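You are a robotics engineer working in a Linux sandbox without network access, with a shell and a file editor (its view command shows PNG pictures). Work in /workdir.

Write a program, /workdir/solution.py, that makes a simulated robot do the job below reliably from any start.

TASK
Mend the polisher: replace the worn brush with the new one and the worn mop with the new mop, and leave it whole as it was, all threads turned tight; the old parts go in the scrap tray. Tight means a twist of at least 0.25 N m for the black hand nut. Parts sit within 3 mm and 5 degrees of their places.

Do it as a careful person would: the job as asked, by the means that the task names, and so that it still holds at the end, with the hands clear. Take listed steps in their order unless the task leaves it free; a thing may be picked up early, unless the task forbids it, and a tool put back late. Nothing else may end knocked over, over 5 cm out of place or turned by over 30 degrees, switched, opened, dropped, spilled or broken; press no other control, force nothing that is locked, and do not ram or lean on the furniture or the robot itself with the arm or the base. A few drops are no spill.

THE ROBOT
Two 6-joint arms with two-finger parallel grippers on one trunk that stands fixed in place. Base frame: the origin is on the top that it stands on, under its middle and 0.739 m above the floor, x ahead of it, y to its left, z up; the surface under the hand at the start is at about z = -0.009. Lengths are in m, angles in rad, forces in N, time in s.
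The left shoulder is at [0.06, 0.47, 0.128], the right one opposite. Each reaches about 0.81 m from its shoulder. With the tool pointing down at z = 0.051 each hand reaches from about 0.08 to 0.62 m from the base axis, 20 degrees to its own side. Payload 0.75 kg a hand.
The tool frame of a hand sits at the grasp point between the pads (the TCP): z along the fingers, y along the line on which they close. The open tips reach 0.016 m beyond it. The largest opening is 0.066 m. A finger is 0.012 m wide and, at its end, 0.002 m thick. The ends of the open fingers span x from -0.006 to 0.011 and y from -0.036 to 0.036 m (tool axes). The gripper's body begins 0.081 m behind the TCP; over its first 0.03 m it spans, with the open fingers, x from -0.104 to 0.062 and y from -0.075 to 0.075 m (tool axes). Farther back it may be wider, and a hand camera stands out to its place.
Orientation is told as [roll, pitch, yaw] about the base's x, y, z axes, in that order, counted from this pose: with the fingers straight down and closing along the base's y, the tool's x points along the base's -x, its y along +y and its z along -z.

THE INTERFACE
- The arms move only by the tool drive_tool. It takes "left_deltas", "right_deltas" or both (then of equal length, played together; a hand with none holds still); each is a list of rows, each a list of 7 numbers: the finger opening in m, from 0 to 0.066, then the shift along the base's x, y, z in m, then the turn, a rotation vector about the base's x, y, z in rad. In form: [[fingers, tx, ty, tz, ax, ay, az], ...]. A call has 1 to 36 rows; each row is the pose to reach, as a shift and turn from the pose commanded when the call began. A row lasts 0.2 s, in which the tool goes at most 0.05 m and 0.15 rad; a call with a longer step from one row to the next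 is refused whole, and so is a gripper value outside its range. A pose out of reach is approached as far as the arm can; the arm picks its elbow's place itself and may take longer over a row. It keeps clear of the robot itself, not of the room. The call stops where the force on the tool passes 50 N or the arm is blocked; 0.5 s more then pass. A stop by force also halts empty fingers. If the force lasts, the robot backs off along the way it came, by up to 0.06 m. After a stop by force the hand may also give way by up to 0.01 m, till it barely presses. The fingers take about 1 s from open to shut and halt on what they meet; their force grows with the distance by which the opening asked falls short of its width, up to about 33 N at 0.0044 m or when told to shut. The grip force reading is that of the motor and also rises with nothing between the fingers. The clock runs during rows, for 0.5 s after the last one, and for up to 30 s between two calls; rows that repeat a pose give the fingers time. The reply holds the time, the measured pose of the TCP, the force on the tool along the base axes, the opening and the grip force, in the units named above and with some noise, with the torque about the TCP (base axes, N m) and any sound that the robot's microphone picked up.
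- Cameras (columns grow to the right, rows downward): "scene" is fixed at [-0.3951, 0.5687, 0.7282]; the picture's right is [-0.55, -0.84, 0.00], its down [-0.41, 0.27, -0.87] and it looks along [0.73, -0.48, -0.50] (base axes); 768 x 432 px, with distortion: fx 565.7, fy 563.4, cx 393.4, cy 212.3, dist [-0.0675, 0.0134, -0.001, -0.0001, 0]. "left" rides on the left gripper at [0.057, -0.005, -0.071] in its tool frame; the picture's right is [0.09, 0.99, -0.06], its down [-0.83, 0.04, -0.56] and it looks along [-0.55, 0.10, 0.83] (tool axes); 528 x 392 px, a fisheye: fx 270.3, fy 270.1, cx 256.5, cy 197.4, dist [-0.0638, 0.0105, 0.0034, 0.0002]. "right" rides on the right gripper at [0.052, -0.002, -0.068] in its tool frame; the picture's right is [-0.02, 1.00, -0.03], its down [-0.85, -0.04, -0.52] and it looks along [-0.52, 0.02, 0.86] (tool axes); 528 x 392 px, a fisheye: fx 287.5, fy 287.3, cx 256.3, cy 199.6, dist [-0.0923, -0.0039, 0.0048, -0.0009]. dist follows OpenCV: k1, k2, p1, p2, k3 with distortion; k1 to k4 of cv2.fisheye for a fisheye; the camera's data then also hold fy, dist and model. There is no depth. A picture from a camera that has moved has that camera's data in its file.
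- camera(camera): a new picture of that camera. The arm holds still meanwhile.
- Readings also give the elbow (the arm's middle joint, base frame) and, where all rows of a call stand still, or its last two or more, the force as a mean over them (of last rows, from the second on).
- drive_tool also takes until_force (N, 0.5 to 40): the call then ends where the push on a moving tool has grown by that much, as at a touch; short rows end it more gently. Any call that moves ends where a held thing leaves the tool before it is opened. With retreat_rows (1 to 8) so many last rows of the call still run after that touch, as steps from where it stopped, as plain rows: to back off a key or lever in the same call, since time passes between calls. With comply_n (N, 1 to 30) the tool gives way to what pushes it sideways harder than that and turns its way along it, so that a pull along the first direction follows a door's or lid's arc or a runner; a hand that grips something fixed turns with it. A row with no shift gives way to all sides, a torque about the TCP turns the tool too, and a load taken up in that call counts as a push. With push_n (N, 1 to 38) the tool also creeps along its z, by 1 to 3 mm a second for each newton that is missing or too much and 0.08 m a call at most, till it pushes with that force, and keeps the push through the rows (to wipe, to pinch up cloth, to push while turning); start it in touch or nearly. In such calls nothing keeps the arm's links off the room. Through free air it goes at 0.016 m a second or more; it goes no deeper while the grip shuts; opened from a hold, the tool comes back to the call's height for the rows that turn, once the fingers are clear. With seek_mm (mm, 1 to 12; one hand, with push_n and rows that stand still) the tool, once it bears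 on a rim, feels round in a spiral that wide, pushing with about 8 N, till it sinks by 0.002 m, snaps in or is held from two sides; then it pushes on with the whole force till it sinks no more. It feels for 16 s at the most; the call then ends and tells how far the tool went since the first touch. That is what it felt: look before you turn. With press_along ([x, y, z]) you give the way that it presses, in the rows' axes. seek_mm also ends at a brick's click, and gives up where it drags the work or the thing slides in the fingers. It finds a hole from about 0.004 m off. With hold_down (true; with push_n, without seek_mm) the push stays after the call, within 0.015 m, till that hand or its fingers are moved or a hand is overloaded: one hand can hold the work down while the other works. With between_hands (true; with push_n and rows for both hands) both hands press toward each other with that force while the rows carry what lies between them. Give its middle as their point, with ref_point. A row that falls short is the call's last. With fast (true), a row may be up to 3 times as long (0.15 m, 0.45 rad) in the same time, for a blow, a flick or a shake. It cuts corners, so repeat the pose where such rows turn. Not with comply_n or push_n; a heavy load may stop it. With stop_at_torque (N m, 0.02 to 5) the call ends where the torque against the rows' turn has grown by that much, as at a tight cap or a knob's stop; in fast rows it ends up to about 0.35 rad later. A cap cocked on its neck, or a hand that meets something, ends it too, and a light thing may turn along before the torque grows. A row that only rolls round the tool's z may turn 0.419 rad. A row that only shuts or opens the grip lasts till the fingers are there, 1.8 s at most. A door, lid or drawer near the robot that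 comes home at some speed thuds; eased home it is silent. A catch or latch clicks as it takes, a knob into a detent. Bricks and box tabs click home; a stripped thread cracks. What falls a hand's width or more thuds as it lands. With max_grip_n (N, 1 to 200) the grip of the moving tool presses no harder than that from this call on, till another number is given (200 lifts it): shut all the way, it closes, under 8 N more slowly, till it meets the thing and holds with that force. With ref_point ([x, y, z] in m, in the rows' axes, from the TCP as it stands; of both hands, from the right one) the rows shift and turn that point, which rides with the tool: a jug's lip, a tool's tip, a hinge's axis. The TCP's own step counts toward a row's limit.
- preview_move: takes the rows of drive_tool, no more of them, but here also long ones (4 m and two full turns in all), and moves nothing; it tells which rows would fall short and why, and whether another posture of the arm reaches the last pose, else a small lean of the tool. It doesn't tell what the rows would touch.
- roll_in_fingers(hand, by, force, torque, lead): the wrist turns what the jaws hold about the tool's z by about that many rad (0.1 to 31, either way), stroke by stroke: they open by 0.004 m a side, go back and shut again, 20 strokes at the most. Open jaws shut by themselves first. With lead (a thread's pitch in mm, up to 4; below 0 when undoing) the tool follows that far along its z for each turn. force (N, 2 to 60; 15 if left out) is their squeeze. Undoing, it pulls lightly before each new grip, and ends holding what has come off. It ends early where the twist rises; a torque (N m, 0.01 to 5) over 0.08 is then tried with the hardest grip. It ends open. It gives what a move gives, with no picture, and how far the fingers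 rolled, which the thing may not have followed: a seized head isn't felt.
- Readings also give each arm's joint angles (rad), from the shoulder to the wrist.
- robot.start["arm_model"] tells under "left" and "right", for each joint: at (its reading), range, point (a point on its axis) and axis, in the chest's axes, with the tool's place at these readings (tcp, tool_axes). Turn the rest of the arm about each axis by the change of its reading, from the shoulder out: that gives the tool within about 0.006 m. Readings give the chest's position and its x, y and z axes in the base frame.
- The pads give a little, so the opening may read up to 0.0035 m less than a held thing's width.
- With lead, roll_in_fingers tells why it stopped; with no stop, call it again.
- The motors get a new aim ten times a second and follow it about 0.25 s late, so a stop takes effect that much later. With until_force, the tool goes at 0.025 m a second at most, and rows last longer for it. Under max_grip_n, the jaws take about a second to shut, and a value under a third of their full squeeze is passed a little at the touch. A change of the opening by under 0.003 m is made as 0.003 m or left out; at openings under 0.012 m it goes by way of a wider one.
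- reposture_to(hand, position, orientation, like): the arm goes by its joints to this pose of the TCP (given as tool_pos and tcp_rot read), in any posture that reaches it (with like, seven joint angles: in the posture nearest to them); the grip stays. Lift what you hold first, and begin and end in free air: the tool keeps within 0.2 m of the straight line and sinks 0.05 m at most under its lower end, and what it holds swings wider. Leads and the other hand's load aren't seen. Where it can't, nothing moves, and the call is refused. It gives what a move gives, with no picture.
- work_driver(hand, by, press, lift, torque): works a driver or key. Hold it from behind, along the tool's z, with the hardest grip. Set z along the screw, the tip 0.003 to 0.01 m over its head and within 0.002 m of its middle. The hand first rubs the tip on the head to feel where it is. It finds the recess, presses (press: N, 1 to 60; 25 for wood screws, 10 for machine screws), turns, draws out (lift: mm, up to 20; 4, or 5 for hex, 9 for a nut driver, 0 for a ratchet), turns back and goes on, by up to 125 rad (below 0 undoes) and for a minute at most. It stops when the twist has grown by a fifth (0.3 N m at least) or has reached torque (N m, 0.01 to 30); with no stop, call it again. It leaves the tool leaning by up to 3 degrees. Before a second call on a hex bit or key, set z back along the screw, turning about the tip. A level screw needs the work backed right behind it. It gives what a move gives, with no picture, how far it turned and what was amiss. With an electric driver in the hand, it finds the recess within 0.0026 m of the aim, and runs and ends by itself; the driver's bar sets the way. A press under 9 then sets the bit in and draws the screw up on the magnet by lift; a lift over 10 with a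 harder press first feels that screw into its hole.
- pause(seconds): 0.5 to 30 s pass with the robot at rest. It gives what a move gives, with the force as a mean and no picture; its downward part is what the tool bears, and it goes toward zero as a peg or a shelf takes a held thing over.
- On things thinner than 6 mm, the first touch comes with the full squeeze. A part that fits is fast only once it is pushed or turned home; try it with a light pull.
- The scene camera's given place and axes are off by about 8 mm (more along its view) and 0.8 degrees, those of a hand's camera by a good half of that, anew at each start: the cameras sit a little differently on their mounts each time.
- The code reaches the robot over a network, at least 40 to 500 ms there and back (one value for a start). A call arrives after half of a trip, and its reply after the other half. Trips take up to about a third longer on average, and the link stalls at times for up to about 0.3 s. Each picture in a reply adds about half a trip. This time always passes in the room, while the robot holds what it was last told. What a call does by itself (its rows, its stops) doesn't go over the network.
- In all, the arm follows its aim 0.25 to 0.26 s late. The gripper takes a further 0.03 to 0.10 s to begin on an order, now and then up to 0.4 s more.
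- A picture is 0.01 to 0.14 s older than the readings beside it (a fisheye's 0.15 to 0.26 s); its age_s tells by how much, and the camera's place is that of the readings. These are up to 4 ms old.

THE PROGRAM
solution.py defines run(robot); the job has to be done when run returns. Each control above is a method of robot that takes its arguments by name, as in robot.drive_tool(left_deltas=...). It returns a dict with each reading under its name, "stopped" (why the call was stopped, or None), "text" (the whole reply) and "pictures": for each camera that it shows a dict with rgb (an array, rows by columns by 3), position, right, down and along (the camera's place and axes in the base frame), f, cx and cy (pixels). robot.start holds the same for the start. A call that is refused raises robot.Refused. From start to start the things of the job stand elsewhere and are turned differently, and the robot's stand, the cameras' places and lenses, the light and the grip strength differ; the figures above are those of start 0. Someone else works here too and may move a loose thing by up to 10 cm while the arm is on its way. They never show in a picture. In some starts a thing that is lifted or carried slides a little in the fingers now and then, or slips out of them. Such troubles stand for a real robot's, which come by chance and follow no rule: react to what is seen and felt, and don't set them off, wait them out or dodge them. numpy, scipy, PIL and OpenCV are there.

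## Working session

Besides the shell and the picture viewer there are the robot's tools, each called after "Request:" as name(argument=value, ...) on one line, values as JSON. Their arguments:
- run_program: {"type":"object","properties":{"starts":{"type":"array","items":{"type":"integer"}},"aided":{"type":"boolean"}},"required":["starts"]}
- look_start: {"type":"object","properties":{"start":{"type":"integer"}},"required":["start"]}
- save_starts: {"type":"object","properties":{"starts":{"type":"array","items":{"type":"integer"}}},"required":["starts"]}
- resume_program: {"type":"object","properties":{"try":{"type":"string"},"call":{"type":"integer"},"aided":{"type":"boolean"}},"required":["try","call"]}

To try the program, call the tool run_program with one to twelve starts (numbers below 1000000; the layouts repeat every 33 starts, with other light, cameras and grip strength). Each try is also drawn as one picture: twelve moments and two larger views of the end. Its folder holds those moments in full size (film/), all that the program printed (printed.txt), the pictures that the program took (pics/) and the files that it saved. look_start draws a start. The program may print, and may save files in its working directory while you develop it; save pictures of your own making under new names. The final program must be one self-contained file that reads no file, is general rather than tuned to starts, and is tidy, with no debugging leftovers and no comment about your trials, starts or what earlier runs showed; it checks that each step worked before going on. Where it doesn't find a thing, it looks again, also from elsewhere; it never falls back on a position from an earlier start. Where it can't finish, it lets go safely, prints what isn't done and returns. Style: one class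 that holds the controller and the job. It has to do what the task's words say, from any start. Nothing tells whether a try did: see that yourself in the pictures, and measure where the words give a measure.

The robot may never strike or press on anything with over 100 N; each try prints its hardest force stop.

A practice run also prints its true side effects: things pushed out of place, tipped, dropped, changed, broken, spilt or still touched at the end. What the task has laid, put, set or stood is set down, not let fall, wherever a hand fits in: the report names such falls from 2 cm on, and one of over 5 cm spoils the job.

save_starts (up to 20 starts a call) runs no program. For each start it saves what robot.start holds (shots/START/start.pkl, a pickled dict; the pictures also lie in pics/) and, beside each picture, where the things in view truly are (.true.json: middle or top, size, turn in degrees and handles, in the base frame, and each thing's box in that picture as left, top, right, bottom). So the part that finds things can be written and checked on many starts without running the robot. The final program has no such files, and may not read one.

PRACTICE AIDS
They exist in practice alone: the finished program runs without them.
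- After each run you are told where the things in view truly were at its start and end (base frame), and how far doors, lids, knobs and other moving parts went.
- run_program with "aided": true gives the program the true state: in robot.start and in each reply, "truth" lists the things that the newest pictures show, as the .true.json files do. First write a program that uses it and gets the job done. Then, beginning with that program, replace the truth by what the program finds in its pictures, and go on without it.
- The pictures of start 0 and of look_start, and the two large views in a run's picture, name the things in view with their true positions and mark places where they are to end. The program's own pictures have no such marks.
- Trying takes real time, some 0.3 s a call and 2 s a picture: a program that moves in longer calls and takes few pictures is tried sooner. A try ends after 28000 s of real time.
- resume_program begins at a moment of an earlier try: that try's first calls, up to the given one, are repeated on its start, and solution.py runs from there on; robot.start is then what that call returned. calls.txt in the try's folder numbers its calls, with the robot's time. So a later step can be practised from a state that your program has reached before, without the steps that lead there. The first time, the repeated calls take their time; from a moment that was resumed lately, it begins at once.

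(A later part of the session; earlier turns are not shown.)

```bash
cd /workdir; cat $(ls -d runs/* | tail -1)/notes.txt | sed 's/  */ /g'
```

```text
23 27.0 stack [ 0.3168 -0.0528 0.2069 0.0028 -0.0065 0.6351 0.971 ] [0.6017] [ 0.322 -0.09 0.21 ]
23 27.0 [ 0. -0.0065 0.0006 0.0405 -0.0267 -0.0394] [ 0.049 -0.0047 -0.0714] {'name': 'black hand nut', 'centre': [0.317, -0.058, 0.195], 'size': [0.035, 0.033, 0.018], 'yaw': 66.0, 'tilt': 0, 'foot_top_z': [0.186, 0.205]}
24 32.3 hover p [ 0.3174 -0.0451 0.2328] e [-1.9 6. -0.4] [ 0. -0.5 -0.2] F [ -8.8 -15.1 -9.2] T [ 0.23 -0.24 -0.01] gap 0.066
24 32.3 [1.6809 7.3363 6.6026 3.7657 5.493 0.69 ] [ 2.5617 -10.6708 10.6784 -12.7744 -19.2105 5.008 ]
25 33.3 hover p [ 0.3204 -0.0481 0.2289] e [ 1.2 2.9 -4.3] [ 0.4 -0. -0.3] F [11.8 18. 7.7] T [-0.31 0.09 -0.05] gap 0.066
25 33.3 [1.6514 9.889 3.5549 2.436 0.84 3.3047] [ 2.5912 -13.2236 7.6307 -14.1041 -8.8634 2.3933]
26 34.3 hover p [ 0.3194 -0.0514 0.2334] e [ 0.1 -0.4 0.2] [ 0.1 -0.1 -0.2] F [ 5.2 8.1 -0.7] T [ 0.28 -0.1 0. ] gap 0.066
26 34.3 [1.5681 7.96 6.523 1.8766 3.1582 4.5425] [ 2.6745 -11.2945 4.6625 -13.5448 -6.5452 1.1555]
27 35.3 hover p [ 0.3193 -0.0513 0.2318] e [ 0.1 -0.2 -1.4] [ 0. -0.1 -0.2] F [ 8. 13.1 6.6] T [-0.23 0.26 0. ] gap 0.066
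27 35.3 [ 1.5056 9.8222 12.1188 2.2033 7.3361 5.8548] [ 2.737 -9.4323 -0.9332 -13.2181 -2.3673 -0.1568]
28 36.3 hover p [ 0.3186 -0.0527 0.2337] e [-0.7 -1.7 0.5] [-0.3 0.1 0.2] F [ -5.8 -10.8 -8.2] T [ 0.27 -0.2 0. ] gap 0.066
28 36.3 [ 1.3583 11.5091 14.1379 2.66 5.0839 3.9575] [ 2.8843 -7.7454 -2.9523 -12.7614 -4.6195 1.7405]
31 39.2 down p [ 0.318 -0.0531 0.1981] e [-1.2 -2. -5.1] [-0. 0.1 -0.3] F [ 9.3 17.2 5.2] T [-0.29 0.06 -0.01] gap 0.046
32 40.2 down p [ 0.3193 -0.0527 0.2023] e [ 0. -1.6 -0.9] [-0.3 -0.1 0.1] F [ -8.2 -13.5 -6.4] T [ 0.35 -0.07 0. ] gap 0.046
33 41.2 down p [ 0.3202 -0.0512 0.2041] e [ 0.9 -0.2 1. ] [-0.2 -0.2 0.1] F [ -8.5 -14.3 -6.6] T [ 0.25 -0.21 0.01] gap 0.046
34 41.2 CHECKPOINT at nut
35 42.6 shut p [ 0.319 -0.0508 0.204 ] F [ -9. -15.9 -1.3] T [ 0.51 -0.12 0.01] gap 0.0327 [0.317, -0.058, 0.195] [0.186, 0.205] 67.0 0
37 44.6 turn p [ 0.3185 -0.0502 0.2042] e [0. 0.1 1. ] [ 0.2 0. -0.1] F [ -9.3 -14.1 0.8] T [-0.02 -0.89 -0.01] gap 0.0327 [0.317, -0.058, 0.195] [0.186, 0.205] 88.0 0
38 46.4 turn p [ 0.3174 -0.0496 0.204 ] e [-0. 0.3 0.8] [-0.1 0.2 0.4] F [ 8. 14.4 4.1] T [ 0.37 -1.07 -0.04] gap 0.0327 [0.317, -0.058, 0.196] [0.186, 0.205] 109.0 0
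39 48.2 turn p [ 0.3164 -0.0495 0.204 ] e [0. 0.4 0.9] [-0.2 0.3 -0. ] F [ 0.6 2.3 -2.4] T [ 0.56 -0.83 -0.02] gap 0.0327 [0.317, -0.058, 0.196] [0.186, 0.205] 129.0 0
40 50.0 turn p [ 0.3156 -0.0499 0.2043] e [0.2 0.3 1.1] [-0.4 0.4 -0.2] F [4.1 5.1 0.8] T [ 0.78 -0.85 -0.05] gap 0.0326 [0.317, -0.058, 0.196] [0.186, 0.205] 149.0 0
41 51.0 open p [ 0.313 -0.0526 0.2042] e [-2.3 -2.4 1.1] [-1.1 1.2 0.3] F [-5.4 -7.5 -4.5] T [ 0.23 -0.25 -0.04] gap 0.0456 [0.317, -0.058, 0.196] [0.187, 0.205] 149.0 0
42 55.4 back p [ 0.3192 -0.0531 0.1965] e [-0.6 -0.2 -7.2] [-0.7 0.2 0.2] F [ 5.1 8.5 -1.1] T [ 0.28 -0.11 0.05] gap 0.0456 [0.317, -0.058, 0.1] [0.0, 0.2] -91.0 0
43 56.6 shut p [ 0.3193 -0.053 0.1963] F [ 9.3 14.8 1.1] T [-0.23 0.02 -0.01] gap 0.0314 [0.317, -0.058, 0.196] [0.187, 0.205] 149.0 0
44 58.4 turn p [ 0.3199 -0.0522 0.1969] e [ 0.5 -0.8 -6.8] [-1.1 0.7 -0.2] F [-10.7 -17.7 -22.5] T [ 0.27 -0.49 -0.05] gap 0.0314 [0.318, -0.059, 0.196] [0.187, 0.205] 179.0 0
45 60.2 turn p [ 0.3199 -0.0515 0.1968] e [ 1.6 -1.2 -6.9] [-1.4 0.9 -0.3] F [ -9.1 -14.6 -20.2] T [ 0.01 -0.61 -0.05] gap 0.0314 [0.319, -0.059, 0.196] [0.187, 0.205] -151.0 0
46 62.0 turn p [ 0.3178 -0.0511 0.1965] e [ 0.9 -1.2 -7.1] [-1.5 1. -0.5] F [ 1.7 3.3 -13.3] T [ 0.13 -0.97 0.01] gap 0.0313 [0.318, -0.059, 0.196] [0.187, 0.205] -122.0 0
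47 64.1 turn p [ 0.3164 -0.053 0.197 ] e [ 1. -2.8 -6.7] [-2.1 1.3 -0.3] F [ -4.7 -7.1 -18.9] T [ 0.38 -1.01 -0.01] gap 0.0312 [0.318, -0.061, 0.197] [0.187, 0.206] -92.0 1
48 65.0 open p [ 0.3151 -0.0525 0.2012] e [-0.3 -2.3 -2.5] [-1.7 1.4 0.1] F [ 0.5 1.3 -6.1] T [ 0.26 -0.23 -0.03] gap 0.0462 [0.317, -0.061, 0.196] [0.187, 0.205] -92.0 0
49 69.6 back p [ 0.3202 -0.0544 0.2052] e [ 0.3 -1.5 1.1] [-0.2 -0.2 -0.1] F [ 9.6 14.7 3.9] T [-0.2 0.21 0.04] gap 0.0462 [0.317, -0.061, 0.1] [0.0, 0.2] -88.0 0
50 71.1 shut p [ 0.32 -0.0557 0.2057] F [5.6 7.9 0.7] T [ 0.06 -0.07 -0.06] gap 0.0336 [0.317, -0.061, 0.196] [0.187, 0.205] -91.0 0
51 73.0 turn p [ 0.3195 -0.0536 0.2057] e [ 0. -2.1 1.5] [-0.2 0.4 -0.3] F [ -8.2 -13.1 -1.6] T [-0.97 -0.27 -0.07] gap 0.0336 [0.317, -0.061, 0.196] [0.187, 0.206] -61.0 0
52 74.8 turn p [ 0.3188 -0.0519 0.2058] e [ 0.5 -1.6 1.6] [-0.4 0.6 -0.2] F [-13.3 -21.1 -5.5] T [ 0.03 -0.76 -0.05] gap 0.0336 [0.317, -0.06, 0.197] [0.187, 0.206] -31.0 0
53 76.6 turn p [ 0.3165 -0.0514 0.2058] e [-0.4 -1.6 1.6] [-0.3 0.8 -0.1] F [0.9 4.1 0.2] T [ 0.19 -0.66 -0.04] gap 0.0336 [0.317, -0.06, 0.197] [0.187, 0.206] -1.0 0
54 78.4 turn p [ 0.3144 -0.0517 0.2063] e [-1. -1.5 2.1] [-0.7 1. -0.3] F [ -9. -13.8 -11.3] T [ 0.46 -0.85 -0.03] gap 0.0336 [0.317, -0.06, 0.197] [0.187, 0.206] 29.0 0
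55 80.2 open p [ 0.3145 -0.0516 0.2062] e [-0.9 -1.4 2. ] [-0.6 1. -0.3] F [-1.1 -1.2 -2. ] T [ 0.14 -0.12 0.02] gap 0.0456 [0.317, -0.06, 0.197] [0.187, 0.206] 29.0 0
56 84.6 back p [ 0.3191 -0.0535 0.2053] e [-0.7 -0.6 0.6] [0.2 0.1 0.1] F [ 7.3 12.3 2.3] T [ 0.08 -0.12 0. ] gap 0.0456 [0.317, -0.06, 0.1] [0.0, 0.2] -88.0 0
57 85.8 shut p [ 0.3205 -0.0554 0.2052] F [10.9 16.1 5.1] T [-0.39 0.17 -0.01] gap 0.0321 [0.317, -0.06, 0.197] [0.187, 0.206] 34.0 0
58 87.6 turn p [ 0.3201 -0.0523 0.2059] e [ 0.7 -0.9 1.2] [-0.5 0.6 -0.3] F [-12.8 -21.5 -7.2] T [ 0.3 -0.41 -0.04] gap 0.0321 [0.317, -0.06, 0.197] [0.188, 0.206] 64.0 0
59 89.5 turn p [ 0.319 -0.0504 0.2058] e [ 0.6 -0.1 1.1] [-0.9 0.8 -0.3] F [-13.6 -22.6 -7. ] T [ 0.29 -0.5 -0.06] gap 0.0321 [0.317, -0.059, 0.197] [0.188, 0.207] 94.0 0
60 91.3 turn p [ 0.3162 -0.0501 0.2055] e [-0.7 -0.3 0.8] [-0.7 0.8 -0.1] F [-1.8 -2.6 0.3] T [ 0.21 -0.83 0. ] gap 0.0321 [0.317, -0.06, 0.197] [0.188, 0.206] 124.0 0
61 93.0 turn p [ 0.3139 -0.0505 0.2055] e [-1.4 -0.4 0.9] [-1.1 1. -0.4] F [-3.6 -3.1 0.1] T [ 0.56 -0.83 -0.02] gap 0.0321 [0.317, -0.06, 0.197] [0.188, 0.206] 154.0 0
62 94.5 open p [ 0.3139 -0.0505 0.2055] e [-1.5 -0.3 0.9] [-1.1 1. -0.4] F [-1. -2.2 -0.7] T [ 0.13 -0.09 -0.02] gap 0.0461 [0.316, -0.06, 0.197] [0.188, 0.206] 154.0 0
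63 99.0 back p [ 0.3193 -0.0519 0.2054] e [-0.5 1.1 0.2] [ 0.1 -0.1 -0.1] F [ 9.8 17.4 6.1] T [-0.35 0.11 -0.03] gap 0.0461 [0.316, -0.06, 0.1] [0.0, 0.2] -89.0 0
64 99.0 CHECKPOINT x
65 139.1 STOP the arm has no room for the strokes ['experiment', 'run', '<module>', '_run_code', '_run_module_as_main']
65 139.1 chest axes: [[1.0, 0.0, 0.0], [0.0, 1.0, 0.0], [0.0, 0.0, 1.0]]
fingers rolled: -3.718
strokes: 5
stopped: the arm has no room for the strokes
65 139.1 roll p [ 0.3144 -0.0557 0.1925] F [1.7 1.7 1.3] T [ 0.13 -0.1 0.02] gap 0.0391 [0.316, -0.06, 0.198] [0.189, 0.207] 7.0 0
67 165.4 STOP the arm has no room for the strokes ['experiment', 'run', '<module>', '_run_code', '_run_module_as_main']
67 165.4 chest axes: [[1.0, 0.0, 0.0], [0.0, 1.0, 0.0], [0.0, 0.0, 1.0]]
fingers rolled: -0.052
strokes: 3
stopped: the arm has no room for the strokes
67 165.4 roll p [ 0.3138 -0.0563 0.1922] F [-2.9 -6.2 -0.5] T [ 0.24 -0.17 0.01] gap 0.0391 [0.316, -0.06, 0.198] [0.189, 0.207] 7.0 0
69 192.0 STOP the force on the tool changed by as much as was asked; the commanded pose is now the measured one ['experiment', 'run', '<module>', '_run_code', '_run_module_as_main']
69 192.0 chest axes: [[1.0, 0.0, 0.0], [0.0, 1.0, 0.0], [0.0, 0.0, 1.0]]
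stopped: the force on the tool changed by as much as was asked; the commanded pose is now the measured one
fingers rolled: 0.0
strokes: 0
69 192.0 roll p [ 0.3113 -0.0562 0.2389] F [-6.5 -9.6 -7.9] T [ 0.26 -0.16 -0.01] gap 0.0659 [0.316, -0.06, 0.198] [0.189, 0.207] 7.0 0
71 196.1 STOP the jaws are shut, and hold nothing ['experiment', 'run', '<module>', '_run_code', '_run_module_as_main']
71 196.1 chest axes: [[1.0, 0.0, 0.0], [0.0, 1.0, 0.0], [0.0, 0.0, 1.0]]
fingers rolled: 0.0
strokes: 0
stopped: the jaws are shut, and hold nothing
71 196.1 roll p [ 0.3112 -0.0555 0.2391] F [ 0.2 -0.6 -1.9] T [ 0.27 -0.2 0.08] gap 0.0 [0.316, -0.06, 0.198] [0.189, 0.207] 7.0 0
```

```bash
cd /workdir && ls && cat mk.sh && wc -l src/* dev/*
```

```text
dev
m1.png
mk.sh
pics
runs
shots
solution.py
src
start0
tr.py
#!/bin/bash
cd /workdir; cat src/a_head.py src/b_motion.py src/c_job.py dev/wrap.py dev/$1.py > solution.py; python3 -c "import solution"; date
  301 src/a_head.py
  172 src/b_motion.py
   41 src/c_job.py
   48 dev/ba.py
   50 dev/base.py
   22 dev/e1.py
   28 dev/e2.py
   15 dev/e3.py
   27 dev/fing.py
   57 dev/geo.py
   13 dev/mont.py
   92 dev/vis0.py
   38 dev/wrap.py
   29 dev/x1.py
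  933 total
```

```bash
cd /workdir && cat src/a_head.py
```

```text
"""Mends the polisher: swaps its worn brush and mop for new ones and tightens the hand nut.

Each arm first calibrates its joints and its camera from a few pictures. Parts are then found
by fitting their outlines to the pictures. The right hand does all the work at the spindle; the
left hand brings the new parts to a free place on the table that both can reach.
"""
from types import SimpleNamespace

import cv2
import numpy as np
from scipy.spatial.transform import Rotation

UP = np.array([0.0, 0.0, 1.0])
FINGERS_DOWN = np.diag([-1.0, 1.0, -1.0])
JOINTS = [0, 1, 3, 4, 5, 6]
DEAD_BAND = np.array([2.0, 5.5, 7.0, 2.0, 2.8, 2.3]) * 1e-3
WIDE_OPEN = 0.066
FINGER_TIP = np.array([0.003, 0.0, 0.0157])
TIP_HALF_WIDTH = 0.005
WRIST_TO_TCP = 0.2

# Shapes are in mm at scale 1, with z = 0 at the top. A tier is a cylinder (radius, bottom, top,
# depth of its six lobes); a ring is a further visible circle (radius, z). A part is gripped
# across `width`, with the finger tips `depth` below its top.
NUT = SimpleNamespace(name="hand nut", width=34, depth=20, height=19,
                      tiers=[(17.6, -13, 0, 0.03), (11.5, -19, -13, 0)], rings=[(4.9, 0)])
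FLANGE = SimpleNamespace(name="flange", width=27, depth=9, height=12,
                         tiers=[(13.5, -9.5, 0, 0), (21, -12, -9.5, 0)], rings=[(6, 0)])
NEW_MOP = SimpleNamespace(name="new mop", width=31, depth=11.5, height=30,
                          tiers=[(15.5, -11.6, 0, 0), (47.3, -30, -12, 0)],
                          rings=[(6, 0), (21.2, -11.6)])
WORN_MOP = SimpleNamespace(name="worn mop", width=31, depth=11.5, height=30,
                           tiers=[(15.5, -11.6, 0, 0), (41.8, -30, -12, 0)],
                           rings=[(6, 0), (21.2, -11.6)])
NEW_BRUSH = SimpleNamespace(name="new brush", width=31, depth=11.5, height=34,
                            tiers=[(15.5, -12, 0, 0), (45.8, -33, -13.5, 0)],
                            rings=[(6, 0), (26.9, -12)])
WORN_BRUSH = SimpleNamespace(name="worn brush", width=31, depth=11.5, height=34,
                             tiers=[(15.5, -12, 0, 0), (39, -33, -13.5, 0)],
                             rings=[(6, 0), (26.9, -12)])
STACK = SimpleNamespace(name="polisher", rings=[(4.9, 0), (21.2, -42.6)],
                        tiers=NUT.tiers + [(13.5, -28.5, -19, 0), (21, -31, -28.5, 0),
                                           (15.5, -42.6, -31, 0), (41.8, -61, -43, 0)])


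def unit(v):
    return v / np.maximum(np.linalg.norm(v, axis=-1, keepdims=True), 1e-12)


def turn(vector):
    return cv2.Rodrigues(np.asarray(vector, float))[0]


def turn_vector(matrix):
    return Rotation.from_matrix(matrix).as_rotvec()


def turn_onto(a, b):
    """The smallest rotation that takes direction a to direction b."""
    axis = np.cross(a, b)
    return turn(unit(axis) * np.arctan2(np.linalg.norm(axis), np.dot(a, b)))


def orthonormal(columns):
    u, _, v = np.linalg.svd(np.array(columns, float).T)
    return u @ v


def tool_axes(heading, lean=0.0, roll=0.0):
    """Fingers down, rolled about their length, then leaning with their tips toward the heading."""
    return turn(heading * UP) @ turn([0, -lean, 0]) @ turn(roll * UP) @ FINGERS_DOWN


def lattice(*axes):
    return np.stack(np.meshgrid(*axes, indexing="ij"), -1)


def span(half, step):
    count = int(round(half / step))
    return np.arange(-count, count + 1) * step


def forward(arm, joints, with_jacobian=False):
    """Position and axes of the tool at these joint angles."""
    rot, shift, axes, points = np.eye(3), arm.chest, [], []
    for axis, point, angle in zip(arm.axes, arm.points, joints - arm.model_joints):
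        axes.append(rot @ axis)
        points.append(rot @ point + shift)
        step = turn(axis * angle)
        shift = shift + rot @ (point - step @ point)
        rot = rot @ step
    pose = rot @ arm.model_tcp + shift, rot @ arm.model_axes
    if with_jacobian:
        return *pose, np.hstack([np.cross(axes, pose[0] - np.array(points)), axes]).T
    return pose


def inverse(arm, position, axes, joints):
    """The joint angles for a tool pose, in the posture of the given ones."""
    for _ in range(60):
        at, rot, jacobian = forward(arm, joints, True)
        error = np.r_[position - at, turn_vector(axes @ rot.T)]
        if np.linalg.norm(error) < 1e-6:
            if np.all((joints > arm.limits[:, 0]) & (joints < arm.limits[:, 1])):
                return joints
            break
        step = np.linalg.solve(jacobian.T @ jacobian + 1e-6 * np.eye(6), jacobian.T @ error)
        joints = joints + step * min(1.0, 0.3 / np.abs(step).max())
        joints[2] = max(joints[2], 0.3)
    raise RuntimeError(f"the {arm.side} hand can't reach {np.round(position, 3)}")


def fisheye_gain(lens, angle):
    k, square = lens["dist"], angle * angle
    return 1 + square * (k[0] + square * (k[1] + square * (k[2] + square * k[3])))


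def project(view, points):
    lens, local = view.lens, (points - view.eye) @ view.axes
    radius = np.hypot(local[..., 0], local[..., 1]) + 1e-12
    angle = np.minimum(np.arctan2(radius, local[..., 2]), 1.5)
    spread = (angle * fisheye_gain(lens, angle) / radius)[..., None]
    return local[..., :2] * spread * [lens["f"], lens["fy"]] + [lens["cx"], lens["cy"]]


def sight_lines(lens, pixels):
    """Unit rays through these pixels, in the camera's axes."""
    flat = (pixels - [lens["cx"], lens["cy"]]) / [lens["f"], lens["fy"]]
    angle = radius = np.linalg.norm(flat, axis=-1, keepdims=True)
    for _ in range(12):
        angle = radius / fisheye_gain(lens, angle)
    return np.concatenate([unit(flat) * np.sin(angle), np.cos(angle)], -1)


def sample(image, pixels, mode=cv2.INTER_LINEAR):
    return cv2.remap(image, pixels.astype(np.float32), None, mode)


def tone(rgb):
    """A lightly smoothed picture in which the grain is about as strong in light and shade."""
    return cv2.GaussianBlur(16 * np.sqrt(rgb.astype(np.float32) + 4), (0, 0), 0.9)


def edge_field(image):
    """Per pixel, the doubled angle of the edge's normal as a vector up to 1 long."""
    soft = cv2.GaussianBlur(image, (0, 0), 0.8)
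    gx, gy = cv2.Sobel(soft, -1, 1, 0) / 8, cv2.Sobel(soft, -1, 0, 1) / 8
    xx, yy, xy = (gx * gx).sum(2), (gy * gy).sum(2), (gx * gy).sum(2)
    return np.dstack([xx - yy, 2 * xy]) / (xx + yy + 16)[..., None]


def edge_normals(view, points, tangents):
    pixels = project(view, points)
    return pixels, unit(project(view, points + 1e-4 * tangents) - pixels)[..., ::-1] * [1, -1]


def nearest_edges(view, pixels, normals, reach):
    """How far along each normal the picture's edge lies, and how much to trust it."""
    steps = np.arange(-reach - 1, reach + 1.01, 0.25)
    line = pixels[:, None] + normals[:, None] * steps[:, None]
    profile = sample(view.tone, line, cv2.INTER_CUBIC)
    slope = np.linalg.norm(profile[:, 4:] - profile[:, :-4], axis=2)
    peaks = slope[:, 1:-1] * (slope[:, 1:-1] > slope[:, :-2]) * (slope[:, 1:-1] >= slope[:, 2:])
    steps = steps[3:-3]
    best = (np.sqrt(peaks) / (1 + (steps / reach) ** 2)).argmax(1)
    strength = peaks[np.arange(len(best)), best] ** 2
    return steps[best], strength / (strength + 25) * sample(view.clear, line, cv2.INTER_NEAREST).min(1)


def circle(radius, z, lobes=0.0):
    angles = np.linspace(0, 2 * np.pi, 48, endpoint=False)
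    radii = radius * (1 + lobes * np.cos(6 * angles))
    points = np.c_[radii * np.cos(angles), radii * np.sin(angles), np.full(48, z)]
    return points, unit(np.roll(points, -1, 0) - np.roll(points, 1, 0))


def part_axes(state):
    """A part's state is its top's middle (3), its tilt (2), its turn and its scale."""
    return turn([state[3], state[4], 0]) @ turn(state[5] * UP)


def part_state(top, axes, scale):
    tilt = turn_onto(UP, axes[:, 2])
    return np.r_[top, turn_vector(tilt)[:2], turn_vector(tilt.T @ axes)[2], scale]


def on_part(state, points):
    return state[:3] + 1e-3 * state[6] * np.asarray(points) @ part_axes(state).T


def outline(shape, state, view):
    """Points on the shape's edges that it doesn't hide from the camera, and their tangents."""
    eye = (view.eye - state[:3]) @ part_axes(state) / (1e-3 * state[6])
    curves = [circle(*ring) for ring in shape.rings]
    for radius, bottom, top, lobes in shape.tiers:
        curves += [circle(radius, bottom, lobes), circle(radius, top, lobes)]
        rim = curves[-1][0][:, :2]
        side = unit(rim - eye[:2]) @ [eye[1], -eye[0]]
        heights = np.linspace(bottom, top, max(6, int((top - bottom) / 2)))[1:-1, None]
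        if np.hypot(*eye[:2]) > 1.5 * radius:
            curves += [(np.r_[rim[k], 0] + heights * UP, UP + 0 * heights)
                       for k in (side.argmin(), side.argmax())]
    points, tangents = (np.concatenate(column) for column in zip(*curves))
    ray = eye - points
    rise = np.where(np.abs(ray[:, 2]) < 1e-6, 1e-6, ray[:, 2])
    closest = -(points[:, :2] * ray[:, :2]).sum(1) / (ray[:, :2] ** 2).sum(1)
    seen = np.ones(len(points), bool)
    for radius, bottom, top, lobes in shape.tiers:
        ends = (np.array([[bottom], [top]]) - 0.2 - points[:, 2]) / rise
        first, last = np.maximum(ends.min(0), 0), ends.max(0)
        passing = points + ray * np.clip(closest, first, last)[:, None]
        seen &= (last <= first) | (np.hypot(passing[:, 0], passing[:, 1]) > radius * (0.99 - lobes))
    return points[seen], tangents[seen] @ part_axes(state).T


def agreement(shape, state, views, shifts=np.zeros((1, 3))):
    """How well the pictures' edges follow the outline (0 to 1), for each shift of the part."""
    total, shown, count = 0.0, 0.0, 0
    for view in views:
        points, tangents = (column[::2] for column in outline(shape, state, view))
        points = on_part(state, points)
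        x, y = edge_normals(view, points, tangents)[1].T
        pixels = project(view, points + shifts[:, None])
        field = sample(view.field, pixels)
        total = total + field[..., 0] @ (x * x - y * y) + field[..., 1] @ (2 * x * y)
        shown = shown + sample(view.clear, pixels, cv2.INTER_NEAREST).sum(1)
        count += len(points)
    return total / np.maximum(shown, 0.6 * count)


def best_shift(shape, state, views, across, upward, step):
    shifts = lattice(span(across, step), span(across, step), span(upward, step)).reshape(-1, 3)
    scores = [agreement(shape, state, views, shifts[k:k + 4000]) for k in range(0, len(shifts), 4000)]
    return state + np.r_[shifts[np.concatenate(scores).argmax()], np.zeros(4)]


def refine(shape, state, views, doubt, reaches=(5, 4, 3, 3, 2, 2, 2)):
    """Draws the outline onto the pictures' edges; doubt is how far each number may be off."""
    first, doubt = state, np.asarray(doubt) + 1e-7
    for reach in reaches:
        matrix, vector = np.eye(7), (first - state) / doubt
        for view in views:
            points, tangents = outline(shape, state, view)
            pixels, normals = edge_normals(view, on_part(state, points), tangents)
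            error, trust = nearest_edges(view, pixels, normals, reach)
            slopes = np.array([((project(view, on_part(state + nudge, points)) - pixels) * normals).sum(1)
                               for nudge in np.diag(1e-3 * doubt)]) * 1e3
            weighted = slopes * trust / (1 + (error / (0.35 * reach)) ** 2)
            matrix, vector = matrix + weighted @ slopes.T, vector + weighted @ error
        state = state + doubt * np.linalg.solve(matrix, vector)
    return state


def finger_edges(gap):
    """Points and tangents on the outline of the finger ends, in tool axes."""
    corner = np.array([-1.9, 0, 15.7])
    lines = [(corner, [7.9, 0, 15.7], 8), (corner, [-6.9, 0, -14.3], 12),
             ([7.9, 2.1, 15.7], [13.1, 12.4, -9.3], 12)]
    points = np.concatenate([np.linspace(a, b, n + 4)[2:-2] for a, b, n in lines]) * 1e-3 + [0, gap / 2, 0]
    tangents = np.concatenate([np.tile(unit(np.subtract(b, a)), (n, 1)) for a, b, n in lines])
    return np.r_[points, points * [1, -1, 1]], np.r_[tangents, tangents * [1, -1, 1]]


def unhidden(camera, gap, size):
    """Marks the pixels inside the lens's circle that the fingers don't cover."""
    clear = np.zeros(size, np.uint8)
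    cv2.circle(clear, (int(camera.lens["cx"]), int(camera.lens["cy"])), 262, 1, -1)
    clear[:3] = clear[-3:] = clear[:, :3] = clear[:, -3:] = 0
    finger = np.array([[-3, 0, 16.5], [9, 0, 16.5], [9, 3.5, 16.5], [19, 24, -30], [24, 45, -40],
                       [-9, 0, -20], [-14, 0, -60], [-14, 45, -60]]) * 1e-3 + [0, gap / 2 - 0.0005, 0]
    for side in (1, -1):
        corners = project(camera, finger * [1, side, 1]).round().astype(np.int32)
        cv2.fillConvexPoly(clear, cv2.convexHull(corners), 0)
    return clear


def matched_rays(views):
    """For each spot that two pictures share: both pictures' numbers, both rays and a weight."""
    finder = cv2.SIFT_create(1200, contrastThreshold=0.015, enable_precise_upscale=True)
    spots, matches = [], []
    for view in views:
        keys, looks = finder.detectAndCompute(cv2.cvtColor(view.rgb, cv2.COLOR_RGB2GRAY), view.clear)
        spots.append((keys, np.sqrt(looks / looks.sum(1, keepdims=True))) if len(keys) > 1 else None)
    for a, b in zip(*np.tril_indices(len(views), -1)):
        if spots[a] and spots[b]:
            for best, second in cv2.BFMatcher().knnMatch(spots[a][1], spots[b][1], k=2):
                here, there = spots[a][0][best.queryIdx], spots[b][0][best.trainIdx]
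                if best.distance < 0.8 * second.distance and np.hypot(*np.subtract(here.pt, there.pt)) > 5:
                    matches.append((a, b, here.pt, there.pt, 1 / np.hypot(1, here.size / 6)))
    if len(matches) < 100:
        raise RuntimeError("the pictures show too little to calibrate the arm")
    a, b, here, there, weight = map(np.array, zip(*matches))
    return a, b, sight_lines(views[0].lens, here), sight_lines(views[0].lens, there), weight


def plan_view(view, points):
    """The colours that the picture shows at these points, and which of them it does show."""
    pixels = project(view, points)
    return sample(view.tone, pixels) ** 2 / 256, sample(view.clear, pixels, cv2.INTER_NEAREST) > 0
```

```bash
cd /workdir && cat src/b_motion.py src/c_job.py dev/wrap.py; ls dev; ls runs
```

```text
class PolisherMender:
    """The arms' controller and the job. Poses are true ones, in the calibrated frame of their arm."""

    def __init__(self, robot):
        self.robot = robot
        self.left, self.right = self.new_arm("left"), self.new_arm("right")
        self.scale = 1.0

    # Readings and motion

    def new_arm(self, side):
        start = self.robot.start
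        model, picture = start["arm_model"][side], start["pictures"][side]
        arm = SimpleNamespace(
            side=side, chest=np.array([0, 0, start["chest position"][2]]),
            axes=unit(np.array(model["axis"])[JOINTS]), points=np.array(model["point"])[JOINTS],
            limits=np.array(model["range"])[JOINTS] + [0.03, -0.03],
            model_joints=np.array(model["at"])[JOINTS], model_tcp=np.array(model["tcp"]),
            model_axes=orthonormal(model["tool_axes"]), offsets=np.zeros(6),
            opening=WIDE_OPEN, way=np.zeros(6), sag=np.zeros(6), band=DEAD_BAND.copy(), held=None)
        arm.shoulder = arm.points[1] + arm.chest
        self.read(arm, start)
        arm.command = arm.joints.copy()
        position, axes = self.pose(arm)
        arm.camera = SimpleNamespace(
            lens={key: picture[key] for key in ("f", "fy", "cx", "cy", "dist")},
            eye=axes.T @ (picture["position"] - position),
            axes=axes.T @ orthonormal([picture["right"], picture["down"], picture["along"]]))
        return arm

    @staticmethod
    def read(arm, reply):
        """Keeps the readings; the tool's pose sharpens the coarsely told joint angles."""
        joints = np.array(reply[f"{arm.side}_joint angles"])[JOINTS]
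        axes = Rotation.from_euler("xyz", reply[f"{arm.side}_tcp_rot"]).as_matrix() @ FINGERS_DOWN
        at, rot, jacobian = forward(arm, joints, True)
        error = np.r_[reply[f"{arm.side}_tool_pos"] - at, turn_vector(axes @ rot.T)]
        weighted = jacobian.T * np.repeat([12.0, 1.0], 3)
        arm.joints = joints + np.linalg.solve(weighted @ jacobian + np.eye(6), weighted @ error)
        arm.gap = reply[f"{arm.side}_finger_gap"]
        arm.force = np.array(reply[f"{arm.side}_wrist_force"])
        arm.torque = np.array(reply[f"{arm.side}_ft_torque"])

    @staticmethod
    def pose(arm):
        return forward(arm, arm.joints + arm.offsets)

    @staticmethod
    def heading(arm, point):
        return np.arctan2(point[1] - arm.shoulder[1], point[0] - arm.shoulder[0])

    def drive(self, arm, commands, **options):
        """Sends one row for each set of joint angles; tells why the robot stopped, if it did."""
        for first in range(0, len(commands), 36):
            origin, axes = forward(arm, arm.command)
            poses = [forward(arm, joints) for joints in commands[first:first + 36]]
            rows = [[float(value) for value in (arm.opening, *(at - origin), *turn_vector(rot @ axes.T))]
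                    for at, rot in poses]
            reply = self.robot.drive_tool(**{f"{arm.side}_deltas": rows}, **options)
            self.read(arm, reply)
            if reply["stopped"]:
                arm.command, arm.way = arm.joints.copy(), np.zeros(6)
                return reply["stopped"]
            arm.command = commands[first + len(rows) - 1]
        return None

    def follow(self, arm, path, free=True, rest=1, **options):
        """Runs through joint readings, leading each joint by its friction and sag.

        In free air, what the joints fall short by is learnt for the next move.
        """
        commands, turned_at, begun = [], arm.joints, arm.joints
        for joints in path:
            moved = np.abs(joints - turned_at) > 6e-4
            arm.way = np.where(moved, np.sign(joints - turned_at), arm.way)
            turned_at = np.where(moved, joints, turned_at)
            commands.append(joints + arm.sag + arm.way * arm.band)
        stopped = self.drive(arm, commands + commands[-1:] * rest, **options)
        if free and not stopped:
            short = np.clip(path[-1] - arm.joints, -0.015, 0.015)
            if np.abs(path[-1] - begun).max() < 0.06:
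                band = np.clip(arm.band + arm.way * short / 2, 0.3 * DEAD_BAND, 3 * DEAD_BAND)
                short, arm.band = short - arm.way * (band - arm.band), band
            arm.sag = np.clip(arm.sag + short, -0.06, 0.06)
        return stopped

    def joint_path(self, arm, poses):
        path = [arm.joints + arm.offsets]
        for position, axes in poses:
            path.append(inverse(arm, position, axes, path[-1]))
        return np.array(path[1:]) - arm.offsets

    def line(self, arm, position, axes, pace=0.03, free=True):
        """Moves the tool straight to a pose."""
        at, rot = self.pose(arm)
        shift, twist = position - at, turn_vector(axes @ rot.T)
        count = int(max(np.linalg.norm(shift) / pace, np.linalg.norm(twist) / 0.11)) + 1
        poses = [(at + part * shift, turn(part * twist) @ rot) for part in np.arange(1, count + 1) / count]
        return self.follow(arm, self.joint_path(arm, poses), free)

    def settle(self, arm, position, axes, within=0.0005):
        """Corrects the tool's place till it is where it should be."""
        for _ in range(7):
            error = position - self.pose(arm)[0]
            if np.hypot(*error[:2]) < within and abs(error[2]) < 1.5 * within:
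                break
            self.line(arm, position, axes)

    def set_fingers(self, arm, opening):
        arm.opening = min(opening, WIDE_OPEN)
        self.drive(arm, [arm.command])

    # Seeing

    def look(self, arm):
        rgb = np.ascontiguousarray(self.robot.camera(camera=arm.side)["pictures"][arm.side]["rgb"], np.uint8)
        return self.place_view(arm, SimpleNamespace(rgb=rgb, tone=tone(rgb), lens=arm.camera.lens,
                                                    joints=arm.joints, gap=arm.gap))

    @staticmethod
    def place_view(arm, view):
        position, axes = forward(arm, view.joints + arm.offsets)
        view.eye, view.axes = position + axes @ arm.camera.eye, axes @ arm.camera.axes
        view.clear = unhidden(arm.camera, view.gap, view.rgb.shape[:2])
        view.field = edge_field(view.tone) * view.clear[..., None]
        return view

    def calibrate(self, arm, views):
        """Finds the joints' offsets and the camera's seat.

        They are those at which rays to the same spot meet and the fingers are where they are seen.
        """
        a, b, rays_a, rays_b, weight = matched_rays(views)
        told = arm.camera
        blend = np.mean([view.tone for view in views], 0)
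        fingers = SimpleNamespace(tone=blend, clear=np.ones(blend.shape[:2], np.uint8), **vars(told))
        points, tangents = finger_edges(WIDE_OPEN)
        shifts = lattice(*[span(0.012, 0.0008)] * 3).reshape(-1, 3)
        x, y = edge_normals(fingers, points, tangents)[1].T
        field = sample(edge_field(blend / 2), project(fingers, points - shifts[:, None]))
        shift = shifts[(field[..., 0] @ (x * x - y * y) + field[..., 1] @ (2 * x * y)).argmax()]
        pixels, normals = edge_normals(fingers, points - shift, tangents)
        beside, trust = nearest_edges(fingers, pixels, normals, 3)

        def unpack(values):
            return np.r_[0, values[:5]], SimpleNamespace(lens=told.lens, eye=told.eye + values[5:8],
                                                         axes=turn(values[8:]) @ told.axes)

        def misfit(values):
            offsets, camera = unpack(values)
            at, rot = map(np.array, zip(*(forward(arm, view.joints + offsets) for view in views)))
            eyes, axes = at + rot @ camera.eye, rot @ camera.axes
            first, second = np.einsum("nij,nj->ni", axes[a], rays_a), np.einsum("nij,nj->ni", axes[b], rays_b)
            plane, other = np.cross(eyes[a] - eyes[b], first), np.cross(eyes[a] - eyes[b], second)
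            apart = (plane * second).sum(1) / np.sqrt((plane ** 2 + other ** 2).sum(1))
            off_finger = ((project(camera, points) - pixels) * normals).sum(1) - beside
            return np.r_[told.lens["f"] * weight * apart, trust * off_finger]

        doubt = np.r_[0.006, 0.006, [0.05] * 3, [0.004] * 3, [0.005] * 3]
        values = np.r_[np.zeros(5), shift, np.zeros(3)]
        for slack in np.repeat([15, 5, 1.5, 0.7, 0.5], 4):
            error = misfit(values)
            slopes = np.array([misfit(values + nudge) - error for nudge in np.diag(1e-3 * doubt)]) * 1e3
            weighted = slopes / (slack + error ** 2 / slack) ** 2
            values = values - doubt * np.linalg.solve(weighted @ slopes.T + np.eye(11),
                                                      weighted @ error + values / doubt)
        if np.mean(np.abs(misfit(values)) < 0.7) < 0.25:
            raise RuntimeError(f"the {arm.side} arm's pictures don't agree with each other")
        arm.offsets, arm.camera = unpack(values)
        arm.limits = arm.limits + arm.offsets[:, None]
        return [self.place_view(arm, view) for view in views]

    def find_polisher(self):
        arm = self.right
        ground = lattice(0.35 + span(0.25, 0.004), span(0.35, 0.004), [0.06])[:, :, 0]
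        for spot in ([0.22, -0.22, 0.34], [0.25, -0.12, 0.36], [0.32, -0.25, 0.34]):
            self.line(arm, np.array(spot), tool_axes(self.heading(arm, spot), 0.1))
            colours, shown = plan_view(self.look(arm), ground)
            greenness = np.log(colours + 8) @ [-0.7, 1, -0.3]
            green = shown & (greenness > np.percentile(greenness[shown], 75) + 0.1)
            cover = cv2.GaussianBlur(green * 1.0, (0, 0), 10)
            if cover.max() > 0.25:
                break
        else:
            raise RuntimeError("the polisher isn't to be seen")
        middle = ground.reshape(-1, 3)[cover.argmax()]
        body = ground[green & (np.linalg.norm(ground - middle, axis=2) < 0.15)]
        top = np.r_[np.percentile(body[:, :2], [3, 97], axis=0).mean(0), 0.21]
        heading, views = self.heading(arm, top), []
        for back, aside, above, lean, roll in [
                (0.15, 0, 0.12, 0.1, 0), (0.07, 0.07, 0.06, 0.2, -0.7), (0.03, 0.09, 0.09, 0.35, -1.2),
                (0.06, 0.04, 0.12, 0.4, -0.6), (0.08, 0, 0.08, 0.5, 0), (0.04, -0.09, 0.08, 0.3, 1.2),
                (0.08, -0.08, 0.05, 0.2, 0.7), (0.13, 0, 0.02, 0.1, 0), (0.11, 0, -0.02, 0.7, 0),
                (0.05, 0, 0.055, 0.3, 0)]:
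            self.line(arm, top + turn(heading * UP) @ [-back, aside, above], tool_axes(heading, lean, roll))
            views.append(self.look(arm))
        views = self.calibrate(arm, views)
        state = best_shift(STACK, np.r_[top, 0, 0, 0, 0.975], views[::2], 0.04, 0.025, 0.0025)
        state = refine(STACK, state, views, [0.01, 0.01, 0.01, 0, 0, 0, 0.03])
        state = max((state + yaw * np.eye(7)[5] for yaw in np.arange(12) * np.pi / 36),
                    key=lambda turned: agreement(NUT, turned, views)[0])
        state = refine(STACK, state, views, [0.01, 0.01, 0.01, 0.003, 0.003, 0.2, 0.03])
        self.note('stack', state, agreement(STACK, state, views), top)
        self.scale = state[6]
        self.stack = state
        return state

    def grip_pose(self, shape, state, heading, lean):
        axis = part_axes(state)[:, 2]
        axes = turn_onto(UP, axis) @ tool_axes(heading, lean)
        waist = -0.5e-3 * self.scale * shape.tiers[0][1]
        beyond = (1e-3 * self.scale * shape.depth - waist - TIP_HALF_WIDTH * abs(np.sin(lean))) / np.cos(lean)
        return state[:3] - waist * axis - axes @ (FINGER_TIP - beyond * UP), axes


import pickle as _pk, os as _os, sys as _sys, traceback as _tb
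np.set_printoptions(precision=4, suppress=True, linewidth=200)
class _Spy:
    def __init__(s, robot, n=0):
        s.r=robot; s.start=robot.start; s.Refused=robot.Refused; s.n=n; s.log=[]; s.truth={}; s.t=0; s.out=open('notes.txt','w'); s.last={}; s.eat(robot.start)
    def eat(s,rep):
        for t in rep.get('truth') or []: s.truth[t['name']]=t
        s.t=rep.get('t',s.t); s.last.update(rep)
    def __getattr__(s,name):
        def call(**kw):
            rep=getattr(s.r,name)(**kw); s.n+=1; s.eat(rep)
            f=_sys._getframe(1); st=[]
            while f and len(st)<8: st.append(f.f_code.co_name); f=f.f_back
            s.log.append((s.n,name,kw,{k:v for k,v in rep.items() if k!='pictures'},st))
            if rep.get('stopped'): print(s.n,s.t,'STOP',rep['stopped'],st[:6],file=s.out,flush=True)
            return rep
        return call
class Dev(PolisherMender):
    def note(s,*a): print(s.robot.n,s.robot.t,*a,file=s.robot.out,flush=True)
    def show(s,arm,tag='',goal=None,thing=None):
        p,R=s.pose(arm); t=s.robot.truth.get(thing)
        s.note(tag,'p',p,*(('e',((p-goal[0])*1e3).round(1),np.degrees(turn_vector(R@goal[1].T)).round(1)) if goal else ()),'F',arm.force,'T',arm.torque,'gap',arm.gap,*((t['centre'],t['foot_top_z'],t['yaw'],t['tilt']) if t else ()))
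    def look(s,arm):
        v=super().look(arm); v.n=s.robot.n; v.side=arm.side; _VIEWS.append({k:x for k,x in vars(v).items() if k not in('tone','field','clear')}); return v
    def check(s,name):
        _pk.dump({k:v for k,v in vars(s).items() if k!='robot'},open(f'ck_{s.robot.n}.pkl','wb')); s.note('CHECKPOINT',name)
_VIEWS=[]
def run(robot):
    if RESUME:
        m=Dev.__new__(Dev); vars(m).update(_pk.load(open(f'/workdir/runs/{RESUME[0]}/ck_{RESUME[1]}.pkl','rb'))); m.robot=_Spy(robot,RESUME[1])
    else: m=Dev(_Spy(robot))
    try: experiment(m)
    except Exception: _tb.print_exc(limit=-3,file=_sys.stdout); _tb.print_exc(file=m.robot.out)
    finally:
        _pk.dump(dict(log=m.robot.log,views=_VIEWS,state={k:v for k,v in vars(m).items() if k!='robot'}),open('log.pkl','wb')); m.robot.out.flush()
RESUME=None
ba.py
base.py
e1.py
e2.py
e3.py
fing.py
geo.py
mont.py
vis0.py
wrap.py
x1.py
003_start22
004_start22
004_start5
004_start8
005_start22
005_start5
005_start6
005_start8
006_start6
007_start6
```

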